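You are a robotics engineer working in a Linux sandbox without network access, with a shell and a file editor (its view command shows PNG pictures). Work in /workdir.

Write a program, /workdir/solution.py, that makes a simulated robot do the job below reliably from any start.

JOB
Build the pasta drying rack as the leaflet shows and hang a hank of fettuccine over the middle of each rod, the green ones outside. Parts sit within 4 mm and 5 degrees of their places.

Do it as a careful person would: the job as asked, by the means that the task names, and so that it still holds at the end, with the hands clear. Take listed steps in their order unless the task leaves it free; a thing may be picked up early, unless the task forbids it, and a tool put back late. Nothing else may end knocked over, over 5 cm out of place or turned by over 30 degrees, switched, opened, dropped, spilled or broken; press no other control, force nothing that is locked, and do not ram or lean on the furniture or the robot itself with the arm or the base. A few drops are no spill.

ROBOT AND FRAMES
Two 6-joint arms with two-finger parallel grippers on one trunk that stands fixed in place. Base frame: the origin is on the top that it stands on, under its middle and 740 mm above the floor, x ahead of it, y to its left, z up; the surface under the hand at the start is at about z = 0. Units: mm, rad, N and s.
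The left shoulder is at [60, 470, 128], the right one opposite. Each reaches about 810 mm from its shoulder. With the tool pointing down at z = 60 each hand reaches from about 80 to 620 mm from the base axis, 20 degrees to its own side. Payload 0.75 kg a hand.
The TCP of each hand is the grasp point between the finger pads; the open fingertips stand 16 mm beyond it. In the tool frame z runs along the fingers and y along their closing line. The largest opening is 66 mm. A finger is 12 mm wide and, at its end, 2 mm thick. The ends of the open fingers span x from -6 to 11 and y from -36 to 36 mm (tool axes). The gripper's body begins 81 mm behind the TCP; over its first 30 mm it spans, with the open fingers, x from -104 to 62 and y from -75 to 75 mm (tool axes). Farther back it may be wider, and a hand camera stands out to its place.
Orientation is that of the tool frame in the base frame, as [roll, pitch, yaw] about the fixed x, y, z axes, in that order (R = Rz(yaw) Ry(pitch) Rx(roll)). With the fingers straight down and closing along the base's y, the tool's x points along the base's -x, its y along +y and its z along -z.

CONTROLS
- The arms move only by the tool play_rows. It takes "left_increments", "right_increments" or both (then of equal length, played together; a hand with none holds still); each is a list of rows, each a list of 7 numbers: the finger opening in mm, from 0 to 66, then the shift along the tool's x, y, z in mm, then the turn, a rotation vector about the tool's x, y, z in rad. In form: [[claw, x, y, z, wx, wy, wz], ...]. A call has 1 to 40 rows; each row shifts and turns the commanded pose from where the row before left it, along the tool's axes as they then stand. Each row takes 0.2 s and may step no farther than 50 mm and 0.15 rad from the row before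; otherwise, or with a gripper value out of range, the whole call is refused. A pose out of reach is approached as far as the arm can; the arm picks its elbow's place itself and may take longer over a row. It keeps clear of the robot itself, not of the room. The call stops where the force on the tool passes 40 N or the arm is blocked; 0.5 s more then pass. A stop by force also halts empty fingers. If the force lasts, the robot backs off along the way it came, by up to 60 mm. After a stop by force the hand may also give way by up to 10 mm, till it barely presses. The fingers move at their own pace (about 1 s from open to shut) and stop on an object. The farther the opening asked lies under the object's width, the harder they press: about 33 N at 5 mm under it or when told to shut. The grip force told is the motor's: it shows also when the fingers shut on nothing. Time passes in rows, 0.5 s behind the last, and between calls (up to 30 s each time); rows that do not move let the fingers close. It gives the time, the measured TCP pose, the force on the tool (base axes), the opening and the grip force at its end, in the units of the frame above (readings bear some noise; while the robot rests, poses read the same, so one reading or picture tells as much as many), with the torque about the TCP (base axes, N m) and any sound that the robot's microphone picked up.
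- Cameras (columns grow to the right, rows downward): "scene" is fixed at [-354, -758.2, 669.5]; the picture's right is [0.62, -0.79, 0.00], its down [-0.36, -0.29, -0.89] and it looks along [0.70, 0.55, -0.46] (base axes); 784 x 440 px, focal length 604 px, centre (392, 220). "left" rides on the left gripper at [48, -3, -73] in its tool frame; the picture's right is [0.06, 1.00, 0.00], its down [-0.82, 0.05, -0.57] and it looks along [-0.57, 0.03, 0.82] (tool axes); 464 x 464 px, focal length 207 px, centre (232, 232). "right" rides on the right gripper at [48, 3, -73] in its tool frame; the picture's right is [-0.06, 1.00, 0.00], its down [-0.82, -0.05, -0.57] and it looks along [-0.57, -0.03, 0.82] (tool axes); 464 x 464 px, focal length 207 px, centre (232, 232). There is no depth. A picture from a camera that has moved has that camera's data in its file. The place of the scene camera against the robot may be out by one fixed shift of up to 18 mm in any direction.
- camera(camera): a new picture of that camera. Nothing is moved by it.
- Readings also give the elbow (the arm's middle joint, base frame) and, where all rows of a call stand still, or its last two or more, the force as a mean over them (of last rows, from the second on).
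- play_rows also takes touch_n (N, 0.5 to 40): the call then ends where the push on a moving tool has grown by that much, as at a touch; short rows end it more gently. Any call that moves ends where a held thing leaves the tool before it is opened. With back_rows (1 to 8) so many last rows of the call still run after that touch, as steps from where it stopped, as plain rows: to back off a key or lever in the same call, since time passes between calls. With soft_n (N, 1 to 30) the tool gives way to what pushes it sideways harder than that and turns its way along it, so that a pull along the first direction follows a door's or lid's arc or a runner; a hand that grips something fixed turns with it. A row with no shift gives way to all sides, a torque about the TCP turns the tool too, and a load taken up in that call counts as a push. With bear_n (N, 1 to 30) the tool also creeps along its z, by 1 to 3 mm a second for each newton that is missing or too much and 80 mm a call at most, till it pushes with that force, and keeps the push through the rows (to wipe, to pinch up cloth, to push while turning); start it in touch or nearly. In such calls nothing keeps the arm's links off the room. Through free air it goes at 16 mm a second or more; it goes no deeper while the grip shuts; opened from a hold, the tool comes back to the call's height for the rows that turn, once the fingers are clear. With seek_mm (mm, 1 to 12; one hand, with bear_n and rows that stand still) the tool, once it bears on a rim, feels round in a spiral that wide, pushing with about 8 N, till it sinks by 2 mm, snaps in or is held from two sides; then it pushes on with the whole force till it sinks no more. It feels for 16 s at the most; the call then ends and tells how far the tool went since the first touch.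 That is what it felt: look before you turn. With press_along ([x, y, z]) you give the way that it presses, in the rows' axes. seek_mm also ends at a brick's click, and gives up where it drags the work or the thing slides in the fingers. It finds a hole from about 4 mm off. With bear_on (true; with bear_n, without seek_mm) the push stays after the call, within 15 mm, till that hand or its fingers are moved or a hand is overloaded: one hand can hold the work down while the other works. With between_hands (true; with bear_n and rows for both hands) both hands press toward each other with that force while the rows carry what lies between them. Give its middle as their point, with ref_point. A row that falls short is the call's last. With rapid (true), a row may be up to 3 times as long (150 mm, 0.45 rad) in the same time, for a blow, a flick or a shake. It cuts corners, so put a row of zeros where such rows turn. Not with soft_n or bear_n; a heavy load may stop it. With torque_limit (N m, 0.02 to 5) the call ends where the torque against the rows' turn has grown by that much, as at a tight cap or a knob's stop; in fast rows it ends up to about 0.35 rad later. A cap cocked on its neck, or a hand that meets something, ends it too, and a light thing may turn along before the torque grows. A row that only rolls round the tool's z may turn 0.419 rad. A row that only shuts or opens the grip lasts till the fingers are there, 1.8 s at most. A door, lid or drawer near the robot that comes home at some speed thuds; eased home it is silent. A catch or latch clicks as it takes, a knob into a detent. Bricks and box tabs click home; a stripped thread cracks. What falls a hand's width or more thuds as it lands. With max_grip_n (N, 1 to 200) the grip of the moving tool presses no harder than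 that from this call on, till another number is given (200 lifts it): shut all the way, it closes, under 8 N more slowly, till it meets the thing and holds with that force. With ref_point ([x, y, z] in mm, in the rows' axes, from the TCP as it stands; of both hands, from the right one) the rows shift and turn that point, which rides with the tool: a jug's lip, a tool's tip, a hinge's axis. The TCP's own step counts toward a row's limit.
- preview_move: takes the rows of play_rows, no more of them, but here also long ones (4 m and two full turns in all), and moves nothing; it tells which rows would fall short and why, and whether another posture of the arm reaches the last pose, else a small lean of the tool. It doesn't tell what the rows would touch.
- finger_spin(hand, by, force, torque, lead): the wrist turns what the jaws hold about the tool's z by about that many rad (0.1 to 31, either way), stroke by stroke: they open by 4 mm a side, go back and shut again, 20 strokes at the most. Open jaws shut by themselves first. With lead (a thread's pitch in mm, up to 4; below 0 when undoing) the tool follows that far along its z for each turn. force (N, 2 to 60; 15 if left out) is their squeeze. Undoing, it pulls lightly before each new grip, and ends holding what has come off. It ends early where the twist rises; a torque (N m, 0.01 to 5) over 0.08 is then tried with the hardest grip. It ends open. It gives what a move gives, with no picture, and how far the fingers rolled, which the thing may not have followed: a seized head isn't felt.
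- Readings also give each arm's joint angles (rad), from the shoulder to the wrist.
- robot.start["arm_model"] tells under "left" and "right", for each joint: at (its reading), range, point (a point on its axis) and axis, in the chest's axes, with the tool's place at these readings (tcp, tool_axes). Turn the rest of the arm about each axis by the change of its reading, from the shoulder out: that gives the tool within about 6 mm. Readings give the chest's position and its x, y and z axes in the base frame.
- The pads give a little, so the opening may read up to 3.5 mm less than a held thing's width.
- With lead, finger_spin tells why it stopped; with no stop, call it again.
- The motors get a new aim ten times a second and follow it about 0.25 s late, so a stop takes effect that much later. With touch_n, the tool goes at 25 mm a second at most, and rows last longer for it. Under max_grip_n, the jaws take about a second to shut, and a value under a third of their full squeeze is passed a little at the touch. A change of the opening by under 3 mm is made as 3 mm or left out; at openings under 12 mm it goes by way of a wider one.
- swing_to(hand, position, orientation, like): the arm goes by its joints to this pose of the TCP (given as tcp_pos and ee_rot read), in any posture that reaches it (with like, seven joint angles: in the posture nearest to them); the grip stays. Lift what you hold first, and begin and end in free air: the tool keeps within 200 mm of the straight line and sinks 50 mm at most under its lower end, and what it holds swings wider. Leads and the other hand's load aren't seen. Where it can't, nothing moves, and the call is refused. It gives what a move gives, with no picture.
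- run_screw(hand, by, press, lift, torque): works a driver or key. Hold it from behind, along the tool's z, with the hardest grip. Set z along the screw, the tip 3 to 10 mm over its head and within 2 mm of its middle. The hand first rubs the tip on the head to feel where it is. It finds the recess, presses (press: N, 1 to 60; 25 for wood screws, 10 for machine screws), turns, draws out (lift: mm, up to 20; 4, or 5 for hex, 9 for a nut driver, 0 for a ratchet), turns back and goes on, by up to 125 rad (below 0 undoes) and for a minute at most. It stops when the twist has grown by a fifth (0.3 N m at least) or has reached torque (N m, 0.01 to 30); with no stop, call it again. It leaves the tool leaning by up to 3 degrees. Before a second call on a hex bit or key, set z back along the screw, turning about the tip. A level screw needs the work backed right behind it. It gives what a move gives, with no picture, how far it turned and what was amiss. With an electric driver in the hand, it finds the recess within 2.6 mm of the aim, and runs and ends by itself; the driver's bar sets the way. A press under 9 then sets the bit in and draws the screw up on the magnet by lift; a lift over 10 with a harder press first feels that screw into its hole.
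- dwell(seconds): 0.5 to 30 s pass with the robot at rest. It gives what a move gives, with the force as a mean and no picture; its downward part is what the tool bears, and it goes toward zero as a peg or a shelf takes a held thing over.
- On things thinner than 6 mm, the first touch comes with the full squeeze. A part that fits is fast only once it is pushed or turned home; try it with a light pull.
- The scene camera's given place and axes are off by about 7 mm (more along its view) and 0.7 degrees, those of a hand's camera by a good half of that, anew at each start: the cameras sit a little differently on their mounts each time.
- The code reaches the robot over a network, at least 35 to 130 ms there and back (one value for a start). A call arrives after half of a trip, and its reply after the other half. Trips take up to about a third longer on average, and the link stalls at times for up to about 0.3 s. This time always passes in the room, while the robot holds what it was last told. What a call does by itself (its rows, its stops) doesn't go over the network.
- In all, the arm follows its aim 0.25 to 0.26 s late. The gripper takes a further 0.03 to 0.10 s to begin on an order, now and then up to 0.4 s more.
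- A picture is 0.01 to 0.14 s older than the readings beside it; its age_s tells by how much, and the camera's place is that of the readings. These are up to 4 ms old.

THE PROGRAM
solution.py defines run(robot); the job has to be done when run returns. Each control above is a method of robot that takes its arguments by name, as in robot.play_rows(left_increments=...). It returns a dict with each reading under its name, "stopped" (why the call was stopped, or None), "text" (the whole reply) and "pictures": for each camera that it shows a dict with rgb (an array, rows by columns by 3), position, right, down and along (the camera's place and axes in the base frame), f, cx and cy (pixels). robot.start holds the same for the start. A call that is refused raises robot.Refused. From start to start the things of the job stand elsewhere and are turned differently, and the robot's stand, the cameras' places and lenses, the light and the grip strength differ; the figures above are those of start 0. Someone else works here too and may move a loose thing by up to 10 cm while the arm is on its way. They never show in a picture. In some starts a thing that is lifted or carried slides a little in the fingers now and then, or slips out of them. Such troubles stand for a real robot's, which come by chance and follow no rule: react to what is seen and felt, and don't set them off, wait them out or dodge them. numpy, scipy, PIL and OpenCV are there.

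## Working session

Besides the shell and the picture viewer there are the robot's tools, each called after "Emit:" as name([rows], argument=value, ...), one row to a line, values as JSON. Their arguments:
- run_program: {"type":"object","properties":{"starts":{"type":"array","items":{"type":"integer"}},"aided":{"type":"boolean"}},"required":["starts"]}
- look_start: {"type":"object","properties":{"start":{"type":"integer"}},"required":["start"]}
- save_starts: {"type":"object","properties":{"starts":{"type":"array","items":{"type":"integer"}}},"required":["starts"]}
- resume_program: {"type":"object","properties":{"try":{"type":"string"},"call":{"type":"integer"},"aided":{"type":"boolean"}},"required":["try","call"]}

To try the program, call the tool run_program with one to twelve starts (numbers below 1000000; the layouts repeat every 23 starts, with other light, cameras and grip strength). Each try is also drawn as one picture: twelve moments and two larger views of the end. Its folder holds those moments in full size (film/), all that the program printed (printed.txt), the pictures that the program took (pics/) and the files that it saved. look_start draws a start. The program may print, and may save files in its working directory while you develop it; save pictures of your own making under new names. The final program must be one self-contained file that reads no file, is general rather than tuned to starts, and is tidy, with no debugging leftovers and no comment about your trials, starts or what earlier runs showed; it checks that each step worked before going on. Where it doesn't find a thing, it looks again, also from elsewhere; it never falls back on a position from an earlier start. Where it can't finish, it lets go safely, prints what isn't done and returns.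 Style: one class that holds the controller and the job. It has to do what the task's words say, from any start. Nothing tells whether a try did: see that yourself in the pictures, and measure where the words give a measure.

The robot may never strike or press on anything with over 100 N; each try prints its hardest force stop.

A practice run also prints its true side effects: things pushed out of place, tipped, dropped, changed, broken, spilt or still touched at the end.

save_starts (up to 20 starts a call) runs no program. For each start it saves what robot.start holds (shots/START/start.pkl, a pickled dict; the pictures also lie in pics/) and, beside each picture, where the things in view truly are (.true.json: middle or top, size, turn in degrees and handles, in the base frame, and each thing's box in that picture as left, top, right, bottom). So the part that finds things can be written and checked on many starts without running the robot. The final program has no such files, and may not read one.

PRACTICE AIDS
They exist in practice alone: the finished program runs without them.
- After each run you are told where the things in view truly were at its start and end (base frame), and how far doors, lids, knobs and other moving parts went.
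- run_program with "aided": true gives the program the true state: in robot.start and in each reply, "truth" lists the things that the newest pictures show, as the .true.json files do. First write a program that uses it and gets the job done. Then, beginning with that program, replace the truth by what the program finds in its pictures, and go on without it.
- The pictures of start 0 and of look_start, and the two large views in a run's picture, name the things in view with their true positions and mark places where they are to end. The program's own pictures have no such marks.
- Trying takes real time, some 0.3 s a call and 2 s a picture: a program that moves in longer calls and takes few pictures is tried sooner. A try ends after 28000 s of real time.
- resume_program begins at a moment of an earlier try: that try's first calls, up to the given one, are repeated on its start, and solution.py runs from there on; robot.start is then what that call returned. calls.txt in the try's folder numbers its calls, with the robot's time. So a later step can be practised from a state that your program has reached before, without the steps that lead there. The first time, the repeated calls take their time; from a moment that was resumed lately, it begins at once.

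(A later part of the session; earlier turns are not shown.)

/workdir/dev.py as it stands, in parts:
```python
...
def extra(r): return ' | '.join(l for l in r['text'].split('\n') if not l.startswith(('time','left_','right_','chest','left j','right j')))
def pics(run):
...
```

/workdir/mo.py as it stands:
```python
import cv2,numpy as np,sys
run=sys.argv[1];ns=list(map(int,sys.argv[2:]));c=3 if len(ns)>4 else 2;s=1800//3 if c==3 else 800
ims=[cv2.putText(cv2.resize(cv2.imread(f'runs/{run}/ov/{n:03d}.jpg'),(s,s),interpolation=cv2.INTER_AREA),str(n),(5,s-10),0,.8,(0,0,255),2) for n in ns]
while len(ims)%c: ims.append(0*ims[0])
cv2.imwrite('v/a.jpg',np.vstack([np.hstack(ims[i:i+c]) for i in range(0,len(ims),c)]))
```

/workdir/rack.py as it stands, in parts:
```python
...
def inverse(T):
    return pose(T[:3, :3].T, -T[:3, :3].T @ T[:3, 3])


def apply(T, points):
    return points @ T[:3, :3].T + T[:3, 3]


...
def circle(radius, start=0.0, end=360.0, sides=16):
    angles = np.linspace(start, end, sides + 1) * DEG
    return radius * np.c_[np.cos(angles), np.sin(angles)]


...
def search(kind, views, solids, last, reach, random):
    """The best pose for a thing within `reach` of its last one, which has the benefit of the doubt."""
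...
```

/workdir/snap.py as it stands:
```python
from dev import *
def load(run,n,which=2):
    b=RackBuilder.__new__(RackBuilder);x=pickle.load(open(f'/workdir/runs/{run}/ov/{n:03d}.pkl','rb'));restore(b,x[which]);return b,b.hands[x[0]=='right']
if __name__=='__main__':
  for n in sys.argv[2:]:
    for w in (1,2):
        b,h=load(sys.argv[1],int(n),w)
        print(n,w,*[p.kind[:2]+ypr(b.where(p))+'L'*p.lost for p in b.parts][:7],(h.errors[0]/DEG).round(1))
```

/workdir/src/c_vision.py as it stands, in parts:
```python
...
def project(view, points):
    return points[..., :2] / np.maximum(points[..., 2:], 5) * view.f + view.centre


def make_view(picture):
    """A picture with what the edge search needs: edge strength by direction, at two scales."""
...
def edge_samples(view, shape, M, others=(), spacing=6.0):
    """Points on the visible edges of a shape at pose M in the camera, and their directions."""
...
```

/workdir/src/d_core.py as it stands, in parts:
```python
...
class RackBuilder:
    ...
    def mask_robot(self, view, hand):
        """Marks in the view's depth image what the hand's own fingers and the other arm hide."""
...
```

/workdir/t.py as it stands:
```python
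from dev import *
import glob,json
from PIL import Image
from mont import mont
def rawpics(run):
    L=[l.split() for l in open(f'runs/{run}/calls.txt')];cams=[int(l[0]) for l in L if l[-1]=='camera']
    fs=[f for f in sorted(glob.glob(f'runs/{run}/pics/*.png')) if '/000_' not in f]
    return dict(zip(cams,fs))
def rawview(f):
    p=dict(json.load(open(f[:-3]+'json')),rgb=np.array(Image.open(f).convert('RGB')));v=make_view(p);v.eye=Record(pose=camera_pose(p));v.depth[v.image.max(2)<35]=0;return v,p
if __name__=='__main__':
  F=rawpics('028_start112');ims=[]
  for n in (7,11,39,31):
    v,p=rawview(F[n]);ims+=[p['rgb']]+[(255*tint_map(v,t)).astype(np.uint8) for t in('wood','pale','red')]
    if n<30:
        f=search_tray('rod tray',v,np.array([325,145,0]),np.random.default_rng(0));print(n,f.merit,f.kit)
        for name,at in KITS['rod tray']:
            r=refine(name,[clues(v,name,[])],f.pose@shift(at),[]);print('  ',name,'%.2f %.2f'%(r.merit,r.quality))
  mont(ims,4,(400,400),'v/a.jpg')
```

View /workdir/v/a.jpg

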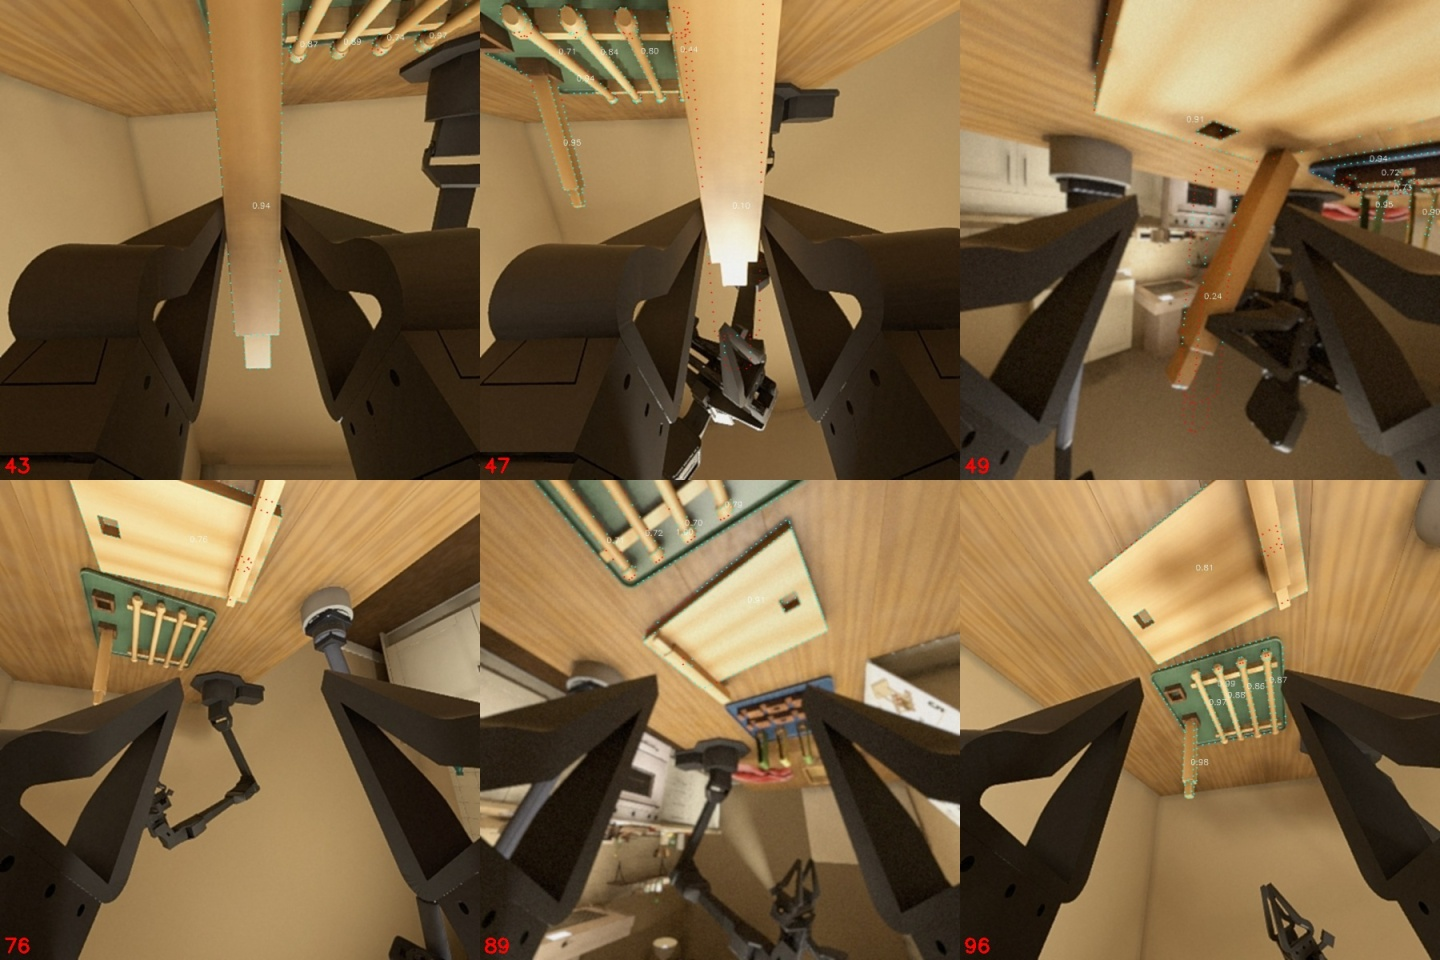

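```bash
cd /workdir && du -sh runs; df -h . | tail -1; ls runs | cut -c1-3 | uniq -c | tr '\n' ' '; echo; grep -l FIND runs/*/log.txt | tr '\n' ' '; cat rf.py | head -40; cat rp.py
```

```text
6.4G	runs
/dev/vda        252G  7.9G   74G  10% /
      1 002       1 004       1 005       1 006       1 007       1 008       1 009       1 010       1 011       1 012       1 013       1 014       1 015       1 016       1 017       1 018       1 019       1 020       1 021      12 022       6 023       6 024       6 025       7 026       8 027      12 028       4 029       6 030 
runs/023_start11/log.txt runs/023_start13/log.txt runs/023_start9/log.txt runs/024_start27/log.txt runs/024_start28/log.txt runs/025_start29/log.txt runs/025_start30/log.txt runs/025_start32/log.txt runs/025_start33/log.txt runs/025_start34/log.txt runs/025_start35/log.txt runs/026_start31/log.txt runs/026_start36/log.txt runs/026_start37/log.txt runs/026_start39/log.txt runs/026_start40/log.txt runs/029_start104/log.txt runs/029_start105/log.txt runs/029_start112/log.txt runs/030_start116/log.txt runs/030_start117/log.txt runs/030_start118/log.txt runs/030_start119/log.txt runs/030_start120/log.txt from snap import *
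import glob
class R:
    def camera(s,camera): return {'pictures':{camera:s.P[s.n]}}
for d in sorted(glob.glob(f'runs/{sys.argv[1]}')):
    run=d[5:];r=R();r.P,log,_=pics(run);out=[]
    for f in sorted(glob.glob(d+'/ov/*.pkl')):
        n=r.n=int(f[-7:-4])
        if n<34: continue
        b,h=load(run,n,1);b.robot=r;before=[b.where(p) for p in b.parts];L=[]
        def loosen(p,c):
            if c[0,0]>.1: L.append(p)
            RackBuilder.loosen(b,p,c)
        b.loosen=loosen;v=b.look(h)
        for p in L:
            k=[i for i,q in enumerate(b.parts) if q is p][0];t=twist_between(before[k],b.where(p))
            out.append(f"{n}{p.kind[:2]}{'*' if p.holder else 's' if p.seat else ''}{p.quality:.2f}{np.round(t*[1,1,1,57,57,57]).astype(int).tolist()}".replace(' ',''))
    print(run,*out,flush=True)
"replay of a survey (and finds) from the pictures of a run alone"
from t import *
class Play:
    class Refused(Exception): pass
    def __init__(s,run):
        n=int(run.split('start')[1]);s.start=pickle.load(open(f'shots/{n%23}/start.pkl','rb'));s.F=rawpics(run);s.n=0;s.t=0;s.last={}
    def next(s,name):
        s.n=min(n for n,f in s.F.items() if n>s.n and name in f);f=s.F[s.n]
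        p=dict(json.load(open(f[:-3]+'json')),rgb=np.array(Image.open(f).convert('RGB')));s.last={'pictures':{name:p}};return p
    def camera(s,camera): return s.last
class Rep(Dev):
    def __init__(s,run):
        s.logf=sys.stdout;RackBuilder.__init__(s,Play(run));s.keep=True
    def note_truth(s): pass
    def park(s,h): h.reading=np.array([-0.25*np.sign(h.shoulder[1]),-0.55,1.75,0,1.5,0])
    def withdraw(s,*a): pass
    def overlook(s,hand,point,reach,views,beside=None): s.park(s.other(hand));views.append(s.look(hand,calibrate=True))
    def look(s,hand,*a,**k):
        p=s.robot.next(hand.name);hand.reading=solve(hand.shoulder,camera_pose(p)@inverse(hand.given_mount),9);hand.width=65.9
        q=hand.reading
        for _ in range(3): q=q+np.linalg.solve(tool_twists(hand.shoulder,q),twist_between(forward(hand.shoulder,q),camera_pose(p)@inverse(hand.given_mount)))
        hand.reading=q
        v=Dev.look(s,hand,*a,**k) if s.keep else RackBuilder.look(s,hand,*a,**k)
        if s.keep: print('      err',(hand.errors[0]/DEG).round(1),(hand.errors[1]*1000).round(0),(twist_between(hand.given_mount,hand.mount)*[1,1,1,57,57,57]).round(1))
        return v
if __name__=='__main__':
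    os.makedirs('rpw',exist_ok=True);b=Rep(sys.argv[1]);b.robot.F={n:os.path.abspath(f) for n,f in b.robot.F.items()};os.chdir('rpw')
    if len(sys.argv)>3:
        for h,g in zip(b.hands,pickle.load(open(f'/workdir/runs/{sys.argv[3]}/ov/002.pkl','rb'))[2]['hands']): h.given_mount=g.given_mount
    b.attempt(b.survey,2)
    for _ in range(int(sys.argv[2]) if len(sys.argv)>2 else 0):
        lost=[p for p in b.parts if p.lost]
        if lost: b.attempt(b.find,max(lost,key=lambda p:p.shape.girth))
```

```bash
cd /workdir && awk '$1>=158 && $1<=216' runs/030_start118/log.txt | cut -c1-170; echo ....; awk '$1>=318 && $1<=345' runs/030_start118/log.txt | cut -c1-170
```

```text
160   look l ba99/21 ro98/40 ro100/15 ro100/53 ro85/54 ro*80/56 po90/32
160 held 10.5 [ 1.2  0.   1.2  0.2 -1.   0.1]
160 FAULT ('lift', 'rod')
162 TROUBLE the rod has left the left hand
166 FIND rod (359,190,64 y-90 t1)
169   look l ro99/75 ro80/61 ro72/62 ro63/73 ba82/54 po95/30
171   look l ba88/47 ro96/78 ro89/47 ro79/83 ro81/72
173   look l ro97/98 ro77/64 ro88/60 ro87/58
173   recognise rod 130 False 0.95/0.55 (361,216,18 y91 t8)
173 TROUBLE a rod is not to be seen
175 FIND rod (359,190,64 y-90 t1)
178   look l ba85/62 ro99/74 ro70/57 ro76/61 ro69/72 ba81/44 po90/21 po95/30
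180   look l ba98/24 ro92/80 ro89/51 ro92/68 ro92/74
182   look l ro97/97 ro81/64 ro91/60 ro91/58
182   recognise rod 200 True 1.02/0.62 (361,239,18 y91 t4)
184   look l ba98/36 ro98/104 ro89/48 ro50/50 ro56/63 ro38/88
186   look l ro97/76 ro70/78 ro86/76 ro88/75 ro65/81
186   recognise rod 15 True 1.22/0.82 (360,193,21 y-90 t1)
186 found (360,189,18 y-90 t4)
186 PICK rod l w12 l0 c0.0+0.3 at [273. 191.  23.] t 331.6 cpu 55
188   look l ro100/42 ro91/71 ro86/94 ro100/56 ro75/59
190   look l ro100/36 ro76/58 ro90/79 ro99/44 ro100/33
194   look l ro95/34 ro91/56 ro*75/53 ro100/50 ro92/50
194 held 10.5 [ 0.8  0.2  0.2 -0.3 -2.1 -0.1]
194 INSERT l w12 l60 c0.0+0.0 at [ 254. -162.  190.] swing [0. 0.]
196   look l ba100/16 pa100/30 ro*82/52
197   at [ 1.9 -1.5 21.7] [ 1.9 -0.8 21.8] miss [ 1.9 -1.2 -2.3] F [ 0. -1.  1.]
198   look l ba100/22 pa100/24 ro*86/53 ba95/16
199   at [-1.  -0.5 18.6] [-1.  -1.8 17.4] miss [-1.  -1.2  0. ] F [-7. 14. -3.]
200   at [-0.3  0.5 14.7] [-0.3 -0.2 14.6] miss [-0.3  0.2 -1.4] F [ 2. -2.  4.]
201   at [0.7 0.7 5.6] [0.7 0.4 4.9] miss [0.7 0.5 0.2] F [ 2. -3.  3.]
202   at [0.6 0.8 5.4] [0.6 0.5 4.7] miss [0.6 0.6 1. ] F [ 1. -2.  3.]
203   look l ba99/23 pa99/23 ro*82/47 ba86/36 gr83/16
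203      truth notched arm [203.0, -47.0, 182.0] 155.0 1
204   at [0.7 0.4 5.5] [0.7 0.3 4.3] miss [0.7 0.3 1.4] F [-8. 13. -3.]
205   at [0.  0.3 1.8] [0.  0.4 0.1] miss [ 0.   0.3 -2. ] F [-7. 13. -2.]
206   at [0.1 0.1 1.5] [0.1 0.8 0.7] miss [0.1 0.5 1.1] F [ 3. -6.  2.]
207   look l ba100/24 pa100/22 ro*92/45 ba88/42 gr73/18
210   look l ba100/43 pa100/24 ro94/83 ba93/71 po67/12 gr93/14
210      truth drying rod [258.0, -157.0, 189.0] 155.0 67
210 END [-2.7 -1.8  1.5  0.1  0.4  1.1] (257,-161,191 y156 t0)
212   look l ba98/32 ro90/81 ba95/134 ba83/94 po97/12 po98/51
214   look l ba94/31 ro82/81 ba89/134 ba87/94 po89/20 po98/39
214 INSPECT redo
214 PICK rod r w12 l15 c0.1+0.0 at [ 257. -159.  193.] t 368.0 cpu 58
216   look r ba75/93 ro99/50 pa100/33 ro92/89 ro81/39 ro83/40 ba89/120 ba87/44 po80/14 po79/34
....
320   look r ba98/44 pa96/66 po78/24 po78/53 gr94/39 gr97/38 ye*74/43 ye89/36
320 held 21.4 [-5.4 -0.5 -0.4 -0.4  6.   0.1]
320 FAULT ('lift', 'yellow hank')
322 TROUBLE the yellow hank has left the right hand
326 FIND yellow hank (286,-446,99 y-92 t5)
329   look r ba98/61 le90/64 pa96/82 po78/28 gr100/23 gr94/23
331   look r le100/37 pa83/64 ro71/33 ro76/29 ba70/26 gr97/27 gr92/25 ye92/31
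333   look r le100/21 pa93/56 gr92/26 gr76/27 ye79/31
333   recognise yellow hank 130 True 1.15/0.85 (286,-448,62 y-91 t0)
335   look r le100/42 pa100/41 gr76/53 gr78/44 ye89/49 ye74/22
336 TROUBLE the right arm was stopped: out of reach
338 TROUBLE the right arm was stopped: out of reach
338 PICK yellow hank r w22 l0 c0.1+0.0 at [ 407. -454.   59.] t 557.3 cpu 80
340   look r le100/14 pa94/35 gr84/12 gr89/37 ye94/47 ye67/57
340      truth basket [420.0, -855.0, 20.0] -90.0 0
342   look r pa96/26 gr82/43 ye94/28 ye74/68
```

```bash
cd /workdir && python3 - <<'E'
from dev import *
import glob
for f in sorted(glob.glob('runs/02[3-9]*/dev.pkl')+glob.glob('runs/030*/dev.pkl')):
    log,_=pickle.load(open(f,'rb'))
    for i,(n,name,k,r) in enumerate(log):
        if 'out of reach' in r['text']:
            h='left' if 'left_increments' in k else 'right'
            print(f[5:-8],n,h,len(k[h+'_increments']),log[i-1][3].get(h+'_joint angles'),'->',r[h+'_joint angles'],extra(r)[:260])
s=pickle.load(open('shots/0/start.pkl','rb'));print(s['arm_model']['right']['range'])
E
awk '$1>=280 && $1<=352' runs/030_start119/log.txt | grep -v "look" | cut -c1-150 | head -60
```

```text
023_start4 10 left 19 None -> [0.529, 0.164, 0.0, 0.873, 0.161, 2.192, -0.49] left hand out of reach, approached as far as the arm can: row 16 (row 16: joint 5 at its end (1 is at the shoulder); short by 14.0 mm and 0.122 rad)
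030_start118 336 right 27 None -> [-1.138, -0.651, 0.0, 2.409, 0.672, 1.662, -1.922] right hand out of reach, approached as far as the arm can: row 26 (row 26: the arm would meet the robot's body; short by 5.0 mm and 0.07 rad)
030_start118 338 right 7 [-1.138, -0.651, 0.0, 2.409, 0.674, 1.66, -1.922] -> [-1.141, -0.663, 0.0, 2.372, 0.682, 1.696, -1.897] right hand out of reach, approached as far as the arm can: row 3 (row 3: the arm would meet the robot's body; short by 5.0 mm and 0.0 rad)
030_start120 341 left 18 None -> [0.36, -1.117, 0.0, 2.079, 0.689, 1.775, -1.676] left hand out of reach, approached as far as the arm can: row 12 (row 12: the arm can't take that pose from this posture; short by 24.0 mm and 0.07 rad)
[[-3.05433, 3.05433], [-1.81514, 1.22173], [0.0, 0.0], [0.03491, 3.10669], [-3.05433, 3.05433], [-1.8326, 2.19911], [-3.05433, 3.05433]]
280      truth drying rod [328.0, -75.0, 194.0] -104.0 16
281   at [0.4 0.8 8.4] [ 0.4 -0.1  7.1] miss [0.4 0.4 4.3] F [  8. -10.   3.]
282   at [-0.6  1.5  5.7] [-0.6 -0.   2.6] miss [-0.6  0.7  4.2] F [ 2. -3.  0.]
286   at [ 0.1  1.3 21.5] [ 0.1  1.2 21.9] miss [ 0.1  1.3 -2.3] F [ 3. -4. -4.]
289   at [ 0.7 -0.4 16.2] [ 0.7 -0.8 15.7] miss [ 0.7 -0.6 -2. ] F [ 7. -8.  2.]
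290   at [-0.4 -0.3 16.1] [-0.4 -0.7 15.7] miss [-0.4 -0.5 -0.1] F [-4.  3. -2.]
291   at [-0.8  1.8  6.2] [-0.8  1.1  5.4] miss [-0.8  1.4  0.8] F [ 0. -0.  2.]
292   at [-0.8  1.7  6. ] [-0.8  1.1  5.2] miss [-0.8  1.4  1.6] F [-1.  2.  2.]
293      truth drying rod [328.0, -77.0, 192.0] -105.0 15
295   at [-1.5  1.7  7.1] [-1.4  0.6  5.8] miss [-1.4  1.2  3. ] F [ 10. -11.   2.]
296   at [-1.3  1.6  6.9] [-1.3  0.6  5.4] miss [-1.3  1.1  3.1] F [-2.  2.  0.]
297   at [-1.2  1.5  6.5] [-1.2  0.6  4.8] miss [-1.2  1.   3.1] F [1. 1. 7.]
298   at [-0.4  3.1  6.2] [-0.4  1.2  3.9] miss [-0.4  2.1  3. ] F [0. 2. 8.]
299   at [-0.2  4.7  5.4] [-0.1  2.   1.8] miss [-0.2  3.3  3.6] F [10. -9. 12.]
300      truth notched arm [232.0, -139.0, 182.0] 77.0 3
300      truth drying rod [178.0, -29.0, 193.0] 76.0 3
300      truth drying rod [226.0, -42.0, 191.0] 76.0 3
302   at [ 1.6 -1.7 16.1] [ 1.6 -2.2 17.4] miss [ 1.6 -2.  -7.3] F [ 4. -5. -4.]
303      truth drying rod [327.0, -77.0, 202.0] -104.0 15
305   at [ 1.1 -1.1 14.1] [ 1.1 -0.6 16.1] miss [ 1.1 -0.8 -2.9] F [ 12. -12.   0.]
306   at [ 0.1 -0.4 13.8] [ 0.1 -0.5 14.5] miss [ 0.1 -0.4 -1.9] F [ 10. -13.   1.]
307   at [-1.2 -0.2  6.3] [-1.2  0.3  6.8] miss [-1.2  0.1  1.6] F [-3.  4.  1.]
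308   at [-1.2 -0.2  5.9] [-1.2  0.5  6.6] miss [-1.2  0.2  2.3] F [-2.  1.  2.]
311   at [-0.8  1.6  4.3] [-0.8  0.7  4.6] miss [-0.8  1.1  0.9] F [ 9. -9.  1.]
312   at [-0.2  1.3  4.7] [-0.2  0.4  4.7] miss [-0.2  0.9  1.7] F [ 11. -12.   2.]
313   at [0.  2.1 4. ] [0.  0.8 2. ] miss [0.  1.4 3. ] F [ 10. -10.   4.]
316   at [ 0.7 -2.1 21.9] [ 0.7 -1.3 22. ] miss [ 0.7 -1.7 -2. ] F [ 10. -12.   0.]
319   at [ 0.3 -0.2 18.4] [ 0.3 -0.2 18.9] miss [-0.5 -0.6  0.7] F [ 4. -3.  2.]
320   at [ 0.5  0.4 15.4] [ 0.5  0.5 15.3] miss [-0.2  0.  -0.7] F [-3.  2.  1.]
321   at [1.4 2.2 8.3] [1.4 2.1 7.5] miss [0.6 1.8 2.9] F [ 2. -1.  3.]
322   at [ 1.   2.  25.9] [ 1.   1.2 25.1] miss [1.  1.6 1.5] F [ 2. -2. -4.]
325   at [ 0.6 -1.3 21.7] [ 0.6 -0.8 21.3] miss [ 0.1 -1.3  3.5] F [-5.  6. -0.]
326   at [ 0.  -0.5 15. ] [ 0.  -0.5 14.8] miss [-0.4 -0.8 -1.1] F [-0.  1.  2.]
327   at [0.  2.2 6.7] [0.  1.8 6. ] miss [-0.5  1.7  1.4] F [ 1. -1.  4.]
328   at [-0.3  1.5  3.9] [-0.3  1.6  3.6] miss [-0.3  1.5 -0.3] F [ 5. -3.  2.]
331   at [-1.   2.5  3.4] [-1.   2.1  4.2] miss [-1.   2.3  0.3] F [ 10. -10.   2.]
332   at [-1.1  1.1  5.4] [-1.   0.3  3.9] miss [-1.1  0.7  1.6] F [ 11. -10.   1.]
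333   at [-0.3  1.7  4.6] [-0.3  0.1  3. ] miss [-0.3  0.9  1.3] F [ 5. -4.  4.]
334   at [-0.7  2.2  3.9] [-0.6  0.6  2.2] miss [-0.6  1.4  3. ] F [-4.  4.  5.]
337   at [ 1.3  0.2 19. ] [ 1.3  0.3 20. ] miss [ 1.3  0.3 -4.5] F [ 11. -10.  -1.]
340   at [-0.7 -0.8 17.2] [-0.7 -0.4 17.9] miss [ 0.8  0.3 -0.5] F [  9. -10.  -1.]
341   at [-2.3 -1.3 15. ] [-2.3 -1.3 15.6] miss [-0.8 -0.4 -0.7] F [ 10. -10.  -1.]
342   at [-2.7 -1.   6.1] [-2.7 -1.6  6.1] miss [-1.2 -0.4  1.1] F [-2.  3.  2.]
343   at [-0.6 -0.4  6. ] [-0.6 -0.6  5.8] miss [-0.6 -0.5  1.9] F [-7.  8. -1.]
346   at [-0.8 -0.   4.8] [-0.7 -1.5  3.8] miss [-0.8 -0.7  0.8] F [-7.  7. -2.]
347   at [-0.1 -0.6  5.1] [-0.1 -1.   4.4] miss [-0.1 -0.8  1.8] F [-8.  9. -2.]
348   at [ 0.4 -0.6  1.8] [ 0.4 -0.3  0.7] miss [ 0.4 -0.4  1.2] F [-2.  2.  2.]
350 TROUBLE the rod does not go into its place
```

```bash
cd /workdir && awk '$1>=244 && $1<=376' runs/030_start119/log.txt | grep -v "  at " | cut -c1-170 | head -90;  python3 mo.py 030_start119 279 284 293 294 300 301 && python3 -c "
import cv2;im=cv2.imread('v/a.jpg');cv2.imwrite('v/a.jpg',cv2.resize(im,None,fx=.9,fy=.9,interpolation=cv2.INTER_AREA))"; ls runs/030_start119/ov | grep jpg | tr '\n' ' ' | cut -c 700-1400
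```

```text
246   look l ba98/32 ro97/13 pa100/12 ro*88/95 ro98/57 ro75/53 ba91/145 ba80/30 po91/39
248   look l ba98/35 ro84/14 pa95/16 ro*92/95 ro99/27 ro59/52 ba87/121 ba90/43 po93/36
253   look l ba98/16 ro100/15 pa100/17 ro*90/91 ro93/48 ba85/36 ba89/60 po97/41
256   look l ba100/16 ro99/17 pa100/16 ro*91/86 ro95/48 ba96/35 ba80/59 po97/43
259   look l ba100/43 ro99/35 pa100/12 ro96/119 ro100/65 ro78/61 ro70/27 ba93/84 ba81/61 po98/24
259 END [-2.2  0.5 -0.8 -0.1 -0.6  0. ] (173,-24,189 y-104 t1)
261   look l ba99/19 ro90/83 ro95/64 ro91/65 ba93/96 ba93/72 po97/44
263   look l ba94/38 ro85/75 ro84/78 ro85/78 ba90/54 ba91/172 po96/30 po97/28
263 INSPECT [ 0.8  0.4  0.2 -0.1  0.   0. ]
263 PICK rod l w12 l47f c0.5+1.1 at [357. 263.  19.] t 459.7 cpu 69
265   look l ba73/14 ro94/118 ro89/138
267   look l ba66/22 ro68/81 ro89/135
271   look l ba71/60 ro94/95 ro*96/90
271 held 10.5 [ 0.7  0.  -0.  -0.2  1.1 -0.2]
271 INSERT l w12 l48f c0.6+0.0 at [327. -66. 189.] swing [0. 0.]
273   look l ba92/13 le100/27 pa83/53 ro93/40 ro87/47 ro100/44 ro*94/90 ba96/139 ba88/40 po88/28 gr85/13 gr80/32 ye98/25 ye86/18
273      truth drying rod [328.0, -74.0, 226.0] -104.0 16
275   look l ba88/18 pa93/45 ro96/45 ro93/55 ro99/51 ro*96/86 ba93/163 ba77/29 po91/38 gr79/18 ye93/18
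275      truth drying rod [328.0, -74.0, 207.0] -104.0 17
280   look l ba89/26 pa97/47 ro93/46 ro92/53 ro95/53 ro*93/89 ba94/169 ba73/34 po83/50 gr68/16 ye94/16
280      truth drying rod [328.0, -75.0, 194.0] -104.0 16
283   look l ba91/26 pa96/48 ro96/39 ro95/52 ro96/54 ro*85/86 ba95/170 ba81/31 po85/51 gr93/15 ye100/17
285   look r ro92/29 ro95/62 ro89/45 ro*93/49 ba91/26 ba95/45 po96/53
287   look l ba93/16 le100/28 pa97/54 ro99/43 ro93/51 ro98/48 ro*93/92 ba92/150 ba79/27 po89/37 gr83/30 ye95/25 ye78/18
288   look r ro85/28 ro84/62 ro86/42 ro*78/67 ba85/49 po95/49
293   look l ba89/28 le100/17 pa100/55 ro94/39 ro90/49 ro94/50 ro*90/91 ba96/165 ba50/19 po85/48 gr69/26 ye89/24 ye94/16
293      truth drying rod [328.0, -77.0, 192.0] -105.0 15
294   look r ro88/29 ro92/59 ro84/43 ro*88/52 ba80/37 ba78/43 po92/50
300   look l ba90/35 le98/33 pa96/57 ro91/34 ro95/48 ro97/49 ro*80/85 ba95/153 po89/44 gr84/24 ye85/26 ye87/20
300      truth notched arm [232.0, -139.0, 182.0] 77.0 3
300      truth drying rod [178.0, -29.0, 193.0] 76.0 3
300      truth drying rod [226.0, -42.0, 191.0] 76.0 3
301   look r ro86/29 ro92/64 ro85/43 ro*90/53 ba86/39 ba88/42 po95/50
303   look l ba96/15 le100/30 pa100/51 ro98/43 ro87/52 ro94/45 ro*86/88 ba93/154 ba94/16 po87/36 gr89/14 gr89/34 ye94/32 ye65/28
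303      truth drying rod [327.0, -77.0, 202.0] -104.0 15
304   look r ro90/26 ro93/62 ro85/42 ro*89/55 ba88/42 ba85/45 po96/48
309   look l ba95/27 le100/29 pa95/52 ro96/42 ro96/47 ro98/48 ro*87/90 ba93/153 ba59/19 po89/43 gr90/14 gr88/35 ye91/32 ye78/30
310   look r ro82/27 ro91/59 ro86/43 ro*93/54 ba78/46 ba81/43 po98/48
314   look l ba98/35 le99/30 pa100/52 ro98/36 ro95/45 ro98/48 ro*99/82 ba94/151 po91/39 gr85/15 gr89/36 ye84/36 ye80/33
315   look r ro91/30 ro92/60 ro83/41 ro*92/53 ba87/43 ba86/38 po92/50
317   look l ba100/15 le98/28 pa98/49 ro99/42 ro88/45 ro98/44 ro*97/86 ba95/129 ba83/23 po88/30 gr97/13 gr92/45 ye93/41 ye100/40
318   look r ro91/27 ro86/61 ro86/41 ro*97/56 ba83/41 ba91/47 po94/38
323   look l ba95/21 le100/28 pa98/47 ro98/38 ro89/43 ro96/42 ro*91/84 ba89/126 ba71/28 po87/27 gr86/15 gr86/57 ye90/41 ye100/40
324   look r ro92/29 ro89/63 ro86/41 ro*67/88 ba81/31 ba93/47 po95/35
329   look l ba96/24 le100/23 pa98/52 ro97/40 ro75/44 ro89/42 ro*92/79 ba96/147 po89/40 gr100/12 gr88/44 ye92/41 ye100/33
330   look r ro72/29 ro92/60 ro82/39 ro*88/47 ba89/46 ba91/41 po80/56
335   look l ba99/22 le88/27 pa99/51 ro99/37 ro100/42 ro97/43 ro*97/71 ba96/156 po96/36 gr100/12 gr88/45 ye90/43 ye100/38
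336   look r ro85/28 ro90/64 ro90/39 ro*92/52 ba90/44 ba88/33 po83/58
338   look l le100/27 pa98/44 ro99/36 ro89/41 ro100/38 ro*87/78 ba94/127 ba46/22 po92/26 gr90/45 ye91/41 ye99/41
339   look r ro92/25 ro90/65 ro86/39 ro*79/54 ba85/43 ba93/50 po88/54
344   look l ba100/15 le100/27 pa85/50 ro96/41 ro97/41 ro96/42 ro*93/80 ba97/132 ba100/12 po91/30 gr90/49 ye86/41 ye99/40
345   look r ro86/25 ro92/61 ro88/39 ro*94/49 ba86/45 ba89/46 po96/49
349   look l ba100/23 le96/28 pa93/53 ro99/41 ro96/44 ro97/44 ro*89/84 ba93/158 ba41/18 po87/34 gr100/12 gr91/44 ye90/44 ye100/38
350   look r ro86/26 ro93/61 ro88/38 ro*91/47 ba89/43 ba89/45 po96/49
350 TROUBLE the rod does not go into its place
353 INSERT l w12 l58f c0.5+0.0 at [326. -67. 188.] swing [0. 0.]
355   look l le100/27 pa98/46 ro95/34 ro85/38 ro94/37 ro*91/80 ba91/117 ba79/30 po87/20 gr94/17 gr91/45 ye95/39 ye100/40
357   look l le100/27 pa98/44 ro93/37 ro86/40 ro99/40 ro*93/80 ba92/125 ba93/26 po87/21 gr92/12 gr83/45 ye92/39 ye100/41
362   look l ba98/19 le100/28 pa92/51 ro98/40 ro94/44 ro99/43 ro*98/79 ba93/135 ba93/14 po86/34 gr88/50 ye88/41 ye99/39
365   look l ba100/24 le100/28 pa90/50 ro97/37 ro99/43 ro98/42 ro*98/75 ba94/140 ba32/15 po95/34 gr90/50 ye93/41 ye100/39
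368   look l ba77/55 le99/30 ro100/20 pa83/45 ro99/47 ro93/49 ro95/51 ro89/117 ba96/100 ba94/80 po95/34 gr81/41 ye92/38 ye98/54
368 END [ 0.   0.1 -0.4 -0.4 -1.8  0.4] (327,-65,189 y-104 t2)
368 PICK yellow hank r w22 l14 c0.0+0.1 at [ 291. -399.   59.] t 561.0 cpu 80
370   look r ba84/43 pa97/89 ro74/25 ro86/21 ba99/40 po91/54 gr96/47 gr82/45 ye87/52 ye82/20
372   look r ba91/47 pa93/77 ro75/22 ro72/15 ro81/20 ba95/39 po84/60 po98/38 gr95/58 gr75/55 ye83/60
.jpg 235.jpg 237.jpg 239.jpg 243.jpg 246.jpg 248.jpg 253.jpg 256.jpg 259.jpg 261.jpg 263.jpg 265.jpg 267.jpg 271.jpg 273.jpg 275.jpg 280.jpg 283.jpg 285.jpg 287.jpg 288.jpg 293.jpg 294.jpg 300.jpg 301.jpg 303.jpg 304.jpg 309.jpg 310.jpg 314.jpg 315.jpg 317.jpg 318.jpg 323.jpg 324.jpg 329.jpg 330.jpg 335.jpg 336.jpg 338.jpg 339.jpg 344.jpg 345.jpg 349.jpg 350.jpg 355.jpg 357.jpg 362.jpg 365.jpg 368.jpg 370.jpg 372.jpg 377.jpg 386.jpg 388.jpg 390.jpg 392.jpg [ WARN:0@0.006] global loadsave.cpp:275 findDecoder imread_('runs/030_start119/ov/279.jpg'): can't open/read file: check file path/integrity
Traceback (most recent call last):
  File "/workdir/mo.py", line 3, in <module>
    ims=[cv2.putText(cv2.resize(cv2.imread(f'runs/{run}/ov/{n:03d}.jpg'),(s,s),interpolation=cv2.INTER_AREA),str(n),(5,s-10),0,.8,(0,0,255),2) for n in ns]
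                     ~~~~~~~~~~^^^^^^^^^^^^^^^^^^^^^^^^^^^^^^^^^^^^^^^^^^^^^^^^^^^^^^^^^^^^^^^^^^^^^^^^^^^^^
cv2.error: OpenCV(4.12.0) /io/opencv/modules/imgproc/src/resize.cpp:4208: error: (-215:Assertion failed) !ssize.empty() in function 'resize'
```

```bash
cd /workdir && sed -i 's/^cv2.imwrite.*$/im=np.vstack([np.hstack(ims[i:i+c]) for i in range(0,len(ims),c)]);f=min(1,1500\/im.shape[1]);cv2.imwrite("v\/a.jpg",cv2.resize(im,None,fx=f,fy=f,interpolation=cv2.INTER_AREA))/' mo.py && awk '$1>=273 && $1<=283' runs/030_start119/log.txt | grep "  at "; python3 mo.py 030_start119 280 285 293 294
```

```text
274   at [-1.1  0.6 20.2] [-1.1 -0.1 20.5] miss [-1.1  0.2 -3.7] F [ 6. -8.  2.]
276   at [-0.3  0.9 19.3] [-0.3  0.3 19.3] miss [-0.3  0.6  1.3] F [ 7. -9.  4.]
277   at [ 0.1  1.2 18.5] [ 0.1  0.3 17.8] miss [0.1 0.8 2.2] F [ 10. -11.   2.]
278   at [0.1 0.6 7.3] [ 0.1 -0.   6.6] miss [0.1 0.3 1.9] F [ 12. -14.   4.]
279   at [0.1 0.6 7.4] [ 0.1 -0.1  6.7] miss [0.1 0.3 3. ] F [  9. -10.   2.]
281   at [0.4 0.8 8.4] [ 0.4 -0.1  7.1] miss [0.4 0.4 4.3] F [  8. -10.   3.]
282   at [-0.6  1.5  5.7] [-0.6 -0.   2.6] miss [-0.6  0.7  4.2] F [ 2. -3.  0.]
```

View /workdir/v/a.jpg

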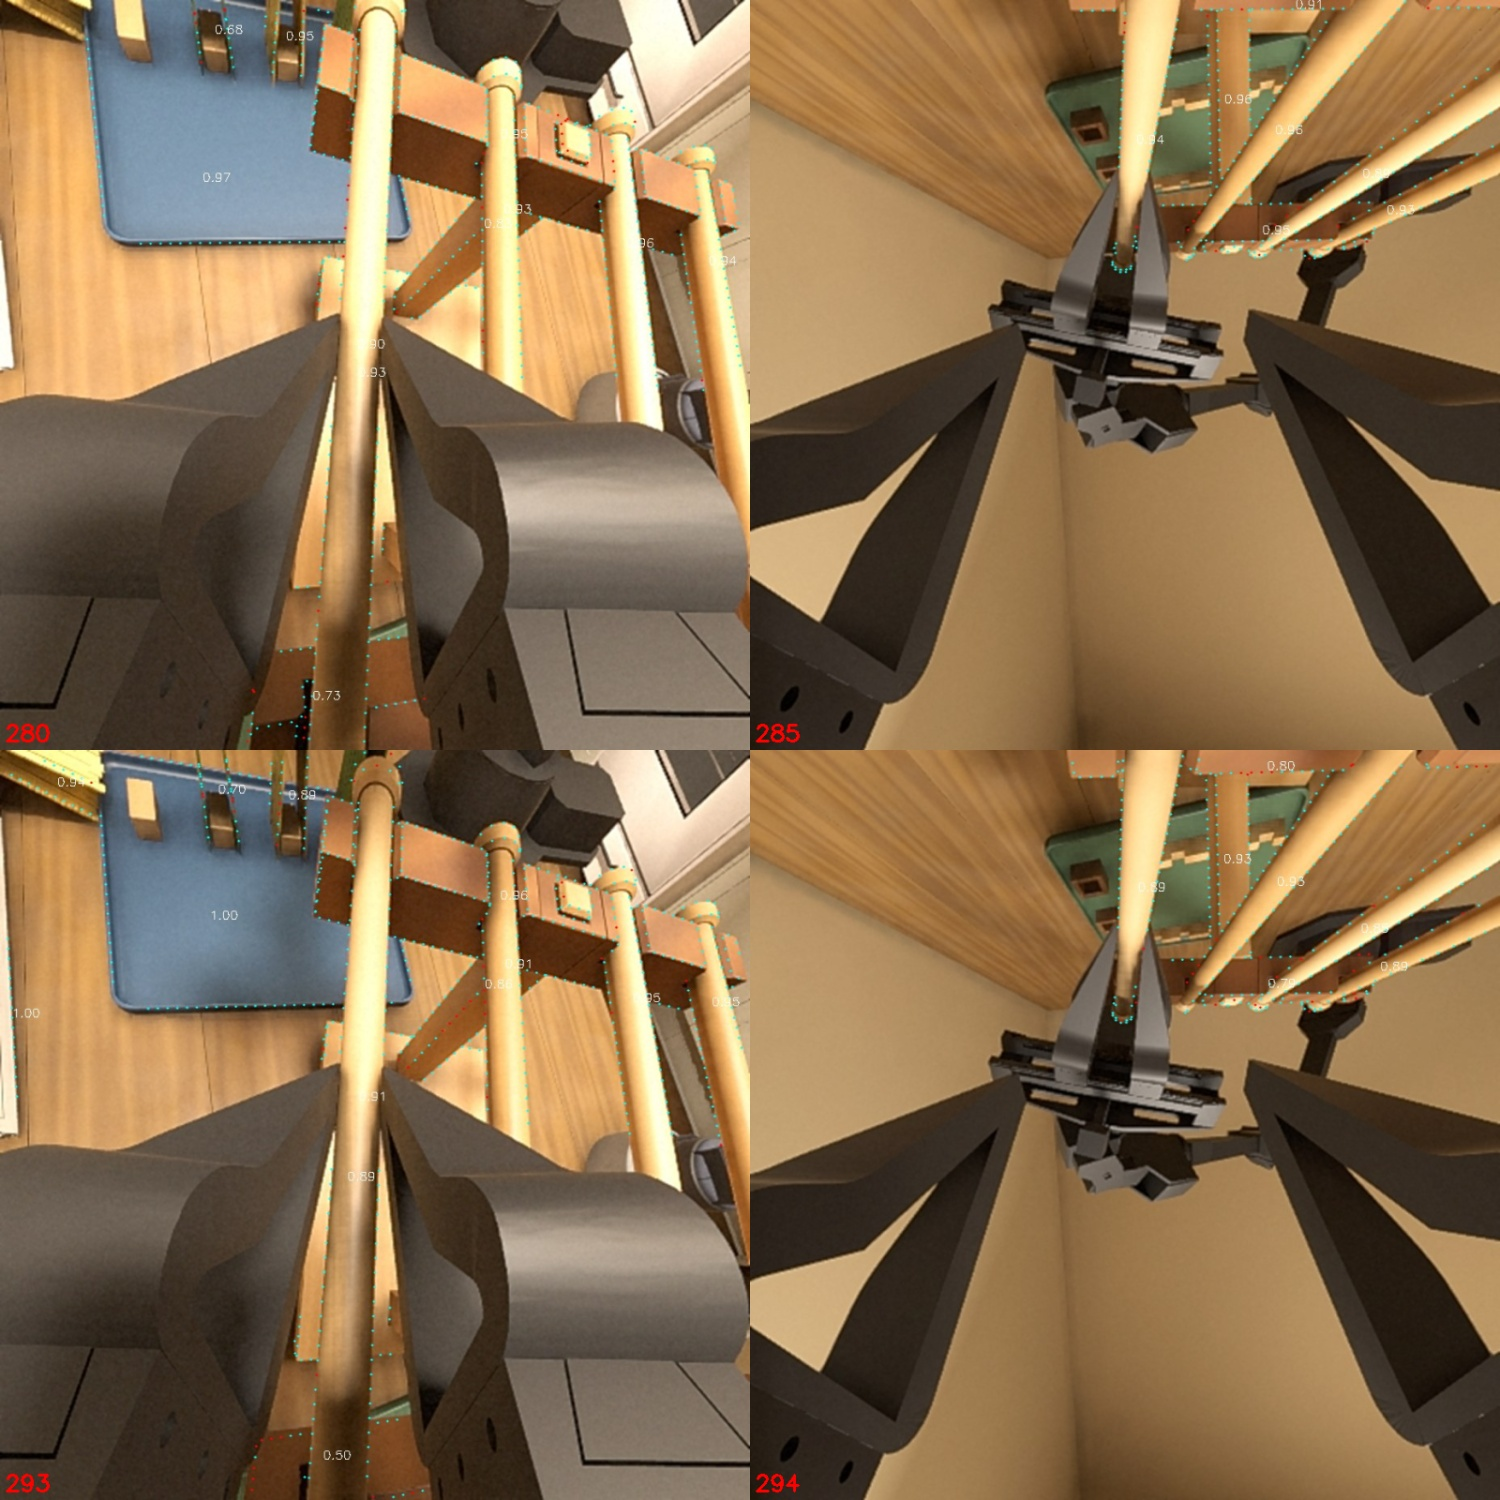

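```bash
cd /workdir && python3 - <<'E'
import re,glob,numpy as np,collections
Q=collections.defaultdict(list)
for f in sorted(glob.glob('runs/02[5-9]*/log.txt')+glob.glob('runs/030*/log.txt')):
    h=None;seen=False
    for l in open(f):
        w=l.split()
        if len(w)>3 and w[1]=='PICK': h=[x for x in w if x in 'lr'][0]
        if len(w)>2 and w[1]=='look':
            m=re.search(r'(\w\w)\*(\d+)/(\d+)',l)
            if m: Q[m[1],w[2]==h].append((int(m[2]),int(m[3]),f[5:-8],w[0]))
for k,v in sorted(Q.items()):
    q=np.array([x[0] for x in v]);print(k,len(q),np.percentile(q,[1,5,25,50]),'cnt',np.percentile([x[1] for x in v],[1,50]),[x for x in sorted(v) if 'start120' not in x[2]][:5])
E
```

```text
('ba', False) 171 [78.4 83.  88.  90. ] cnt [ 72.1 151. ] [(75, 110, '030_start118', '122'), (77, 113, '030_start118', '112'), (79, 114, '030_start118', '115'), (80, 110, '030_start116', '123'), (81, 164, '027_start51', '166')]
('ba', True) 238 [76.   79.85 85.   88.  ] cnt [182. 250.] [(75, 245, '030_start118', '147'), (76, 199, '029_start102', '142'), (76, 236, '029_start102', '103'), (76, 272, '025_start29', '153'), (77, 234, '029_start102', '101')]
('gr', False) 132 [68.31 77.55 84.   91.  ] cnt [14.31 44.  ] [(67, 30, '027_start61', '411'), (68, 14, '030_start118', '581'), (69, 16, '030_start118', '576'), (70, 47, '027_start44', '329'), (74, 23, '029_start102', '378')]
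('gr', True) 304 [75.03 79.   85.   89.  ] cnt [17.03 47.  ] [(71, 59, '030_start118', '575'), (74, 44, '025_start29', '432'), (75, 52, '029_start105', '418'), (75, 75, '027_start47', '396'), (76, 20, '026_start38', '414')]
('po', False) 215 [18.28 65.   87.   92.  ] cnt [ 24.28 105.  ] [(18, 134, '025_start35', '148'), (20, 47, '025_start35', '276'), (20, 105, '025_start35', '157'), (25, 122, '025_start35', '145'), (35, 98, '025_start35', '64')]
('po', True) 287 [15.88 83.6  92.   95.  ] cnt [ 48. 123.] [(17, 135, '025_start35', '147'), (22, 128, '025_start35', '91'), (22, 129, '025_start35', '117'), (22, 129, '025_start35', '130'), (22, 130, '025_start35', '104')]
('ro', False) 96 [66.9  78.75 85.   89.  ] cnt [32.95 70.  ] [(65, 47, '030_start118', '553'), (67, 88, '030_start119', '324'), (72, 75, '029_start105', '242'), (73, 50, '027_start61', '200'), (78, 67, '030_start119', '288')]
('ro', True) 694 [68.93 78.   86.   91.  ] cnt [15.93 49.  ] [(63, 107, '030_start117', '509'), (64, 102, '030_start117', '513'), (66, 50, '029_start104', '240'), (66, 99, '030_start117', '517'), (66, 106, '030_start117', '496')]
('ye', False) 138 [78. 82. 89. 93.] cnt [15. 35.] [(77, 33, '027_start61', '328'), (78, 19, '030_start118', '431'), (78, 29, '027_start51', '354'), (79, 30, '030_start118', '435'), (81, 17, '030_start118', '401')]
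('ye', True) 314 [71.13 76.   85.   89.  ] cnt [29.13 53.  ] [(67, 33, '029_start112', '325'), (68, 52, '029_start102', '293'), (70, 43, '029_start102', '306'), (71, 54, '025_start29', '401'), (72, 63, '027_start45', '345')]
```

```bash
cd /workdir && cp -r src src_030 && cat > vw.py <<'E'
"rebuilds the views of logged looks"
from snap import *
def views_of(run,calls):
    P,log,_=pics(run);B,_=load(run,calls[-1]);out=[]
    for i,n in enumerate(calls):
        b,h=load(run,n);v=make_view(P[n]);v.eye=b.eyes[-1];v.rgb=P[n]['rgb'];b.mask_robot(v,h)
        if len(calls)-i<=4: v.eye=B.eyes[i-len(calls)]
        out.append(v)
    return B,out
def draw(views,kind,poses,f='v/a.jpg',z=1.0):
    ims=[]
    for v in views:
        im=cv2.resize(v.rgb,None,fx=z,fy=z)
        for T,c in zip(poses,[(0,255,255),(255,0,0),(255,0,255),(0,0,255)]):
            M=inverse(v.eye.pose)@T;p,_,_=edge_samples(v,MODELS[kind],M,(),3)
            for u in project(v,apply(M,p))*z: cv2.circle(im,(int(u[0]+.5),int(u[1]+.5)),0,c,-1)
        ims.append(im)
    cv2.imwrite(f,np.hstack(ims)[...,::-1])
def finds(pattern):
    "(run, kind, look calls, reach, verdict, line, truths after) of each logged search"
    import glob,re
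    for f in sorted(glob.glob(f'runs/{pattern}/log.txt')):
        looks=[];on=False
        for l in open(f):
            w=l.split()
            if w[1]=='FIND': looks=[];on=True
            if w[1]=='look': looks.append(int(w[0]))
            m=re.search(r'recognise (\D+) (\d+) (True|False) (.*)',l)
            if m and on: yield f[5:-8],m[1],looks[-3:],int(m[2]),m[3],m[4]
            if w[1] in('found','TROUBLE'): on=False
if __name__=='__main__':
    for x in finds(sys.argv[1]): print(*x)
E
python3 vw.py '02[6-9]*' | head -60; python3 vw.py '030*' | head -34
```

```text
026_start31 bar [122, 124, 126] 130 True 1.34/0.94 (334,-428,17 y-89 t1)
026_start31 bar [126, 128, 130] 15 True 1.32/0.95 (334,-428,17 y-89 t0)
026_start36 yellow hank [36, 38, 40] 130 True 1.30/0.90 (496,-392,42 y91 t63)
026_start36 yellow hank [40, 42, 44] 15 True 1.30/0.90 (496,-391,42 y-89 t63)
026_start37 bar [146, 148, 150] 130 True 1.33/0.93 (327,-252,17 y90 t0)
026_start37 bar [150, 152, 154] 15 True 1.35/0.95 (326,-253,18 y-90 t0)
026_start39 bar [99, 101, 103] 130 True 1.27/0.87 (338,-281,16 y89 t1)
026_start39 bar [103, 105, 107] 15 True 1.27/0.87 (338,-281,17 y-91 t0)
026_start40 bar [133, 135, 137] 130 True 1.29/0.89 (309,-280,15 y89 t2)
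026_start40 bar [137, 139, 141] 15 True 1.28/0.88 (309,-280,17 y-91 t1)
029_start104 base [50, 52, 54] 130 True 1.36/0.96 (249,-47,13 y-160 t0)
029_start104 base [64, 66, 68] 130 True 1.33/0.93 (248,-47,12 y-160 t0)
029_start104 base [77, 79, 81] 130 True 1.34/0.94 (248,-47,12 y-160 t0)
029_start104 base [90, 92, 94] 130 True 1.34/0.94 (248,-47,12 y-160 t0)
029_start105 yellow hank [36, 38, 40] 130 True 1.27/0.87 (495,-392,41 y90 t63)
029_start105 yellow hank [40, 42, 44] 15 True 1.28/0.88 (495,-393,44 y-89 t63)
029_start112 bar [129, 131, 133] 130 True 1.25/0.85 (337,-338,16 y92 t1)
029_start112 bar [133, 135, 137] 15 True 1.30/0.90 (337,-338,18 y-88 t1)
029_start112 green hank [384, 386, 388] 130 True 1.10/0.83 (233,-455,61 y85 t0)
029_start112 green hank [388, 390, 392] 15 True 1.12/0.83 (233,-455,62 y-95 t1)
030_start116 rod [37, 39, 41] 130 True 1.12/0.83 (213,245,19 y79 t7)
030_start116 rod [41, 43, 45] 15 True 1.16/0.88 (212,245,21 y-101 t2)
030_start117 bar [100, 102, 104] 130 True 1.30/0.90 (315,-346,16 y92 t0)
030_start117 bar [104, 106, 108] 15 True 1.33/0.93 (315,-346,17 y-88 t1)
030_start117 rod [184, 186, 188] 130 True 1.31/0.91 (322,243,22 y90 t26)
030_start117 rod [188, 190, 192] 15 True 1.31/0.91 (321,243,21 y-90 t1)
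030_start117 yellow hank [316, 318, 320] 130 True 1.19/0.86 (418,-396,61 y90 t1)
030_start117 yellow hank [320, 322, 324] 15 True 1.19/0.91 (418,-396,61 y-89 t1)
030_start118 rod [169, 171, 173] 130 False 0.95/0.55 (361,216,18 y91 t8)
030_start118 rod [178, 180, 182] 200 True 1.02/0.62 (361,239,18 y91 t4)
030_start118 rod [182, 184, 186] 15 True 1.22/0.82 (360,193,21 y-90 t1)
030_start118 yellow hank [329, 331, 333] 130 True 1.15/0.85 (286,-448,62 y-91 t0)
030_start119 yellow hank [36, 38, 40] 130 True 1.31/0.91 (488,-416,39 y-90 t65)
030_start119 yellow hank [40, 42, 44] 15 True 1.32/0.92 (488,-417,41 y-90 t65)
030_start119 rod [176, 178, 180] 130 True 1.06/0.66 (358,288,19 y-90 t17)
030_start119 rod [180, 182, 184] 15 True 0.98/0.58 (356,282,19 y-92 t5)
030_start119 yellow hank [386, 388, 390] 130 True 1.25/0.87 (290,-393,61 y91 t1)
030_start120 post [74, 76, 78] 130 True 1.04/0.70 (312,31,21 y-86 t101)
030_start120 post [78, 80, 82] 15 False 0.78/0.52 (321,37,13 y-83 t101)
030_start120 post [87, 89, 91] 200 False 0.68/0.46 (153,-18,13 y-179 t89)
030_start120 post [96, 98, 100] 270 False 0.84/0.54 (313,30,22 y-85 t99)
030_start120 post [105, 107, 109] 340 False 0.85/0.45 (-31,-270,31 y-23 t99)
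030_start120 post [213, 215, 217] 130 False 0.68/0.41 (311,-49,4 y100 t102)
030_start120 post [222, 224, 226] 200 False 0.61/0.35 (110,33,22 y-149 t95)
030_start120 post [231, 233, 235] 270 False 0.96/0.65 (573,-71,13 y-178 t90)
030_start120 post [240, 242, 244] 340 True 1.00/0.60 (-22,134,48 y-7 t86)
030_start120 post [244, 246, 248] 15 False 0.78/0.44 (-25,138,47 y-4 t94)
030_start120 post [255, 257, 259] 130 False 0.89/0.51 (-38,127,15 y9 t80)
030_start120 post [264, 266, 268] 200 False 0.93/0.53 (-236,124,37 y-40 t108)
030_start120 post [273, 275, 277] 270 False 0.89/0.52 (-41,159,7 y-0 t89)
030_start120 post [282, 284, 286] 340 False 0.95/0.55 (-261,135,19 y4 t88)
030_start120 post [293, 295, 297] 130 False 0.89/0.51 (-43,129,8 y3 t86)
030_start120 post [302, 304, 306] 200 False 0.88/0.50 (-241,146,31 y2 t89)
030_start120 post [311, 313, 315] 270 False 0.87/0.54 (-28,156,18 y-178 t93)
```

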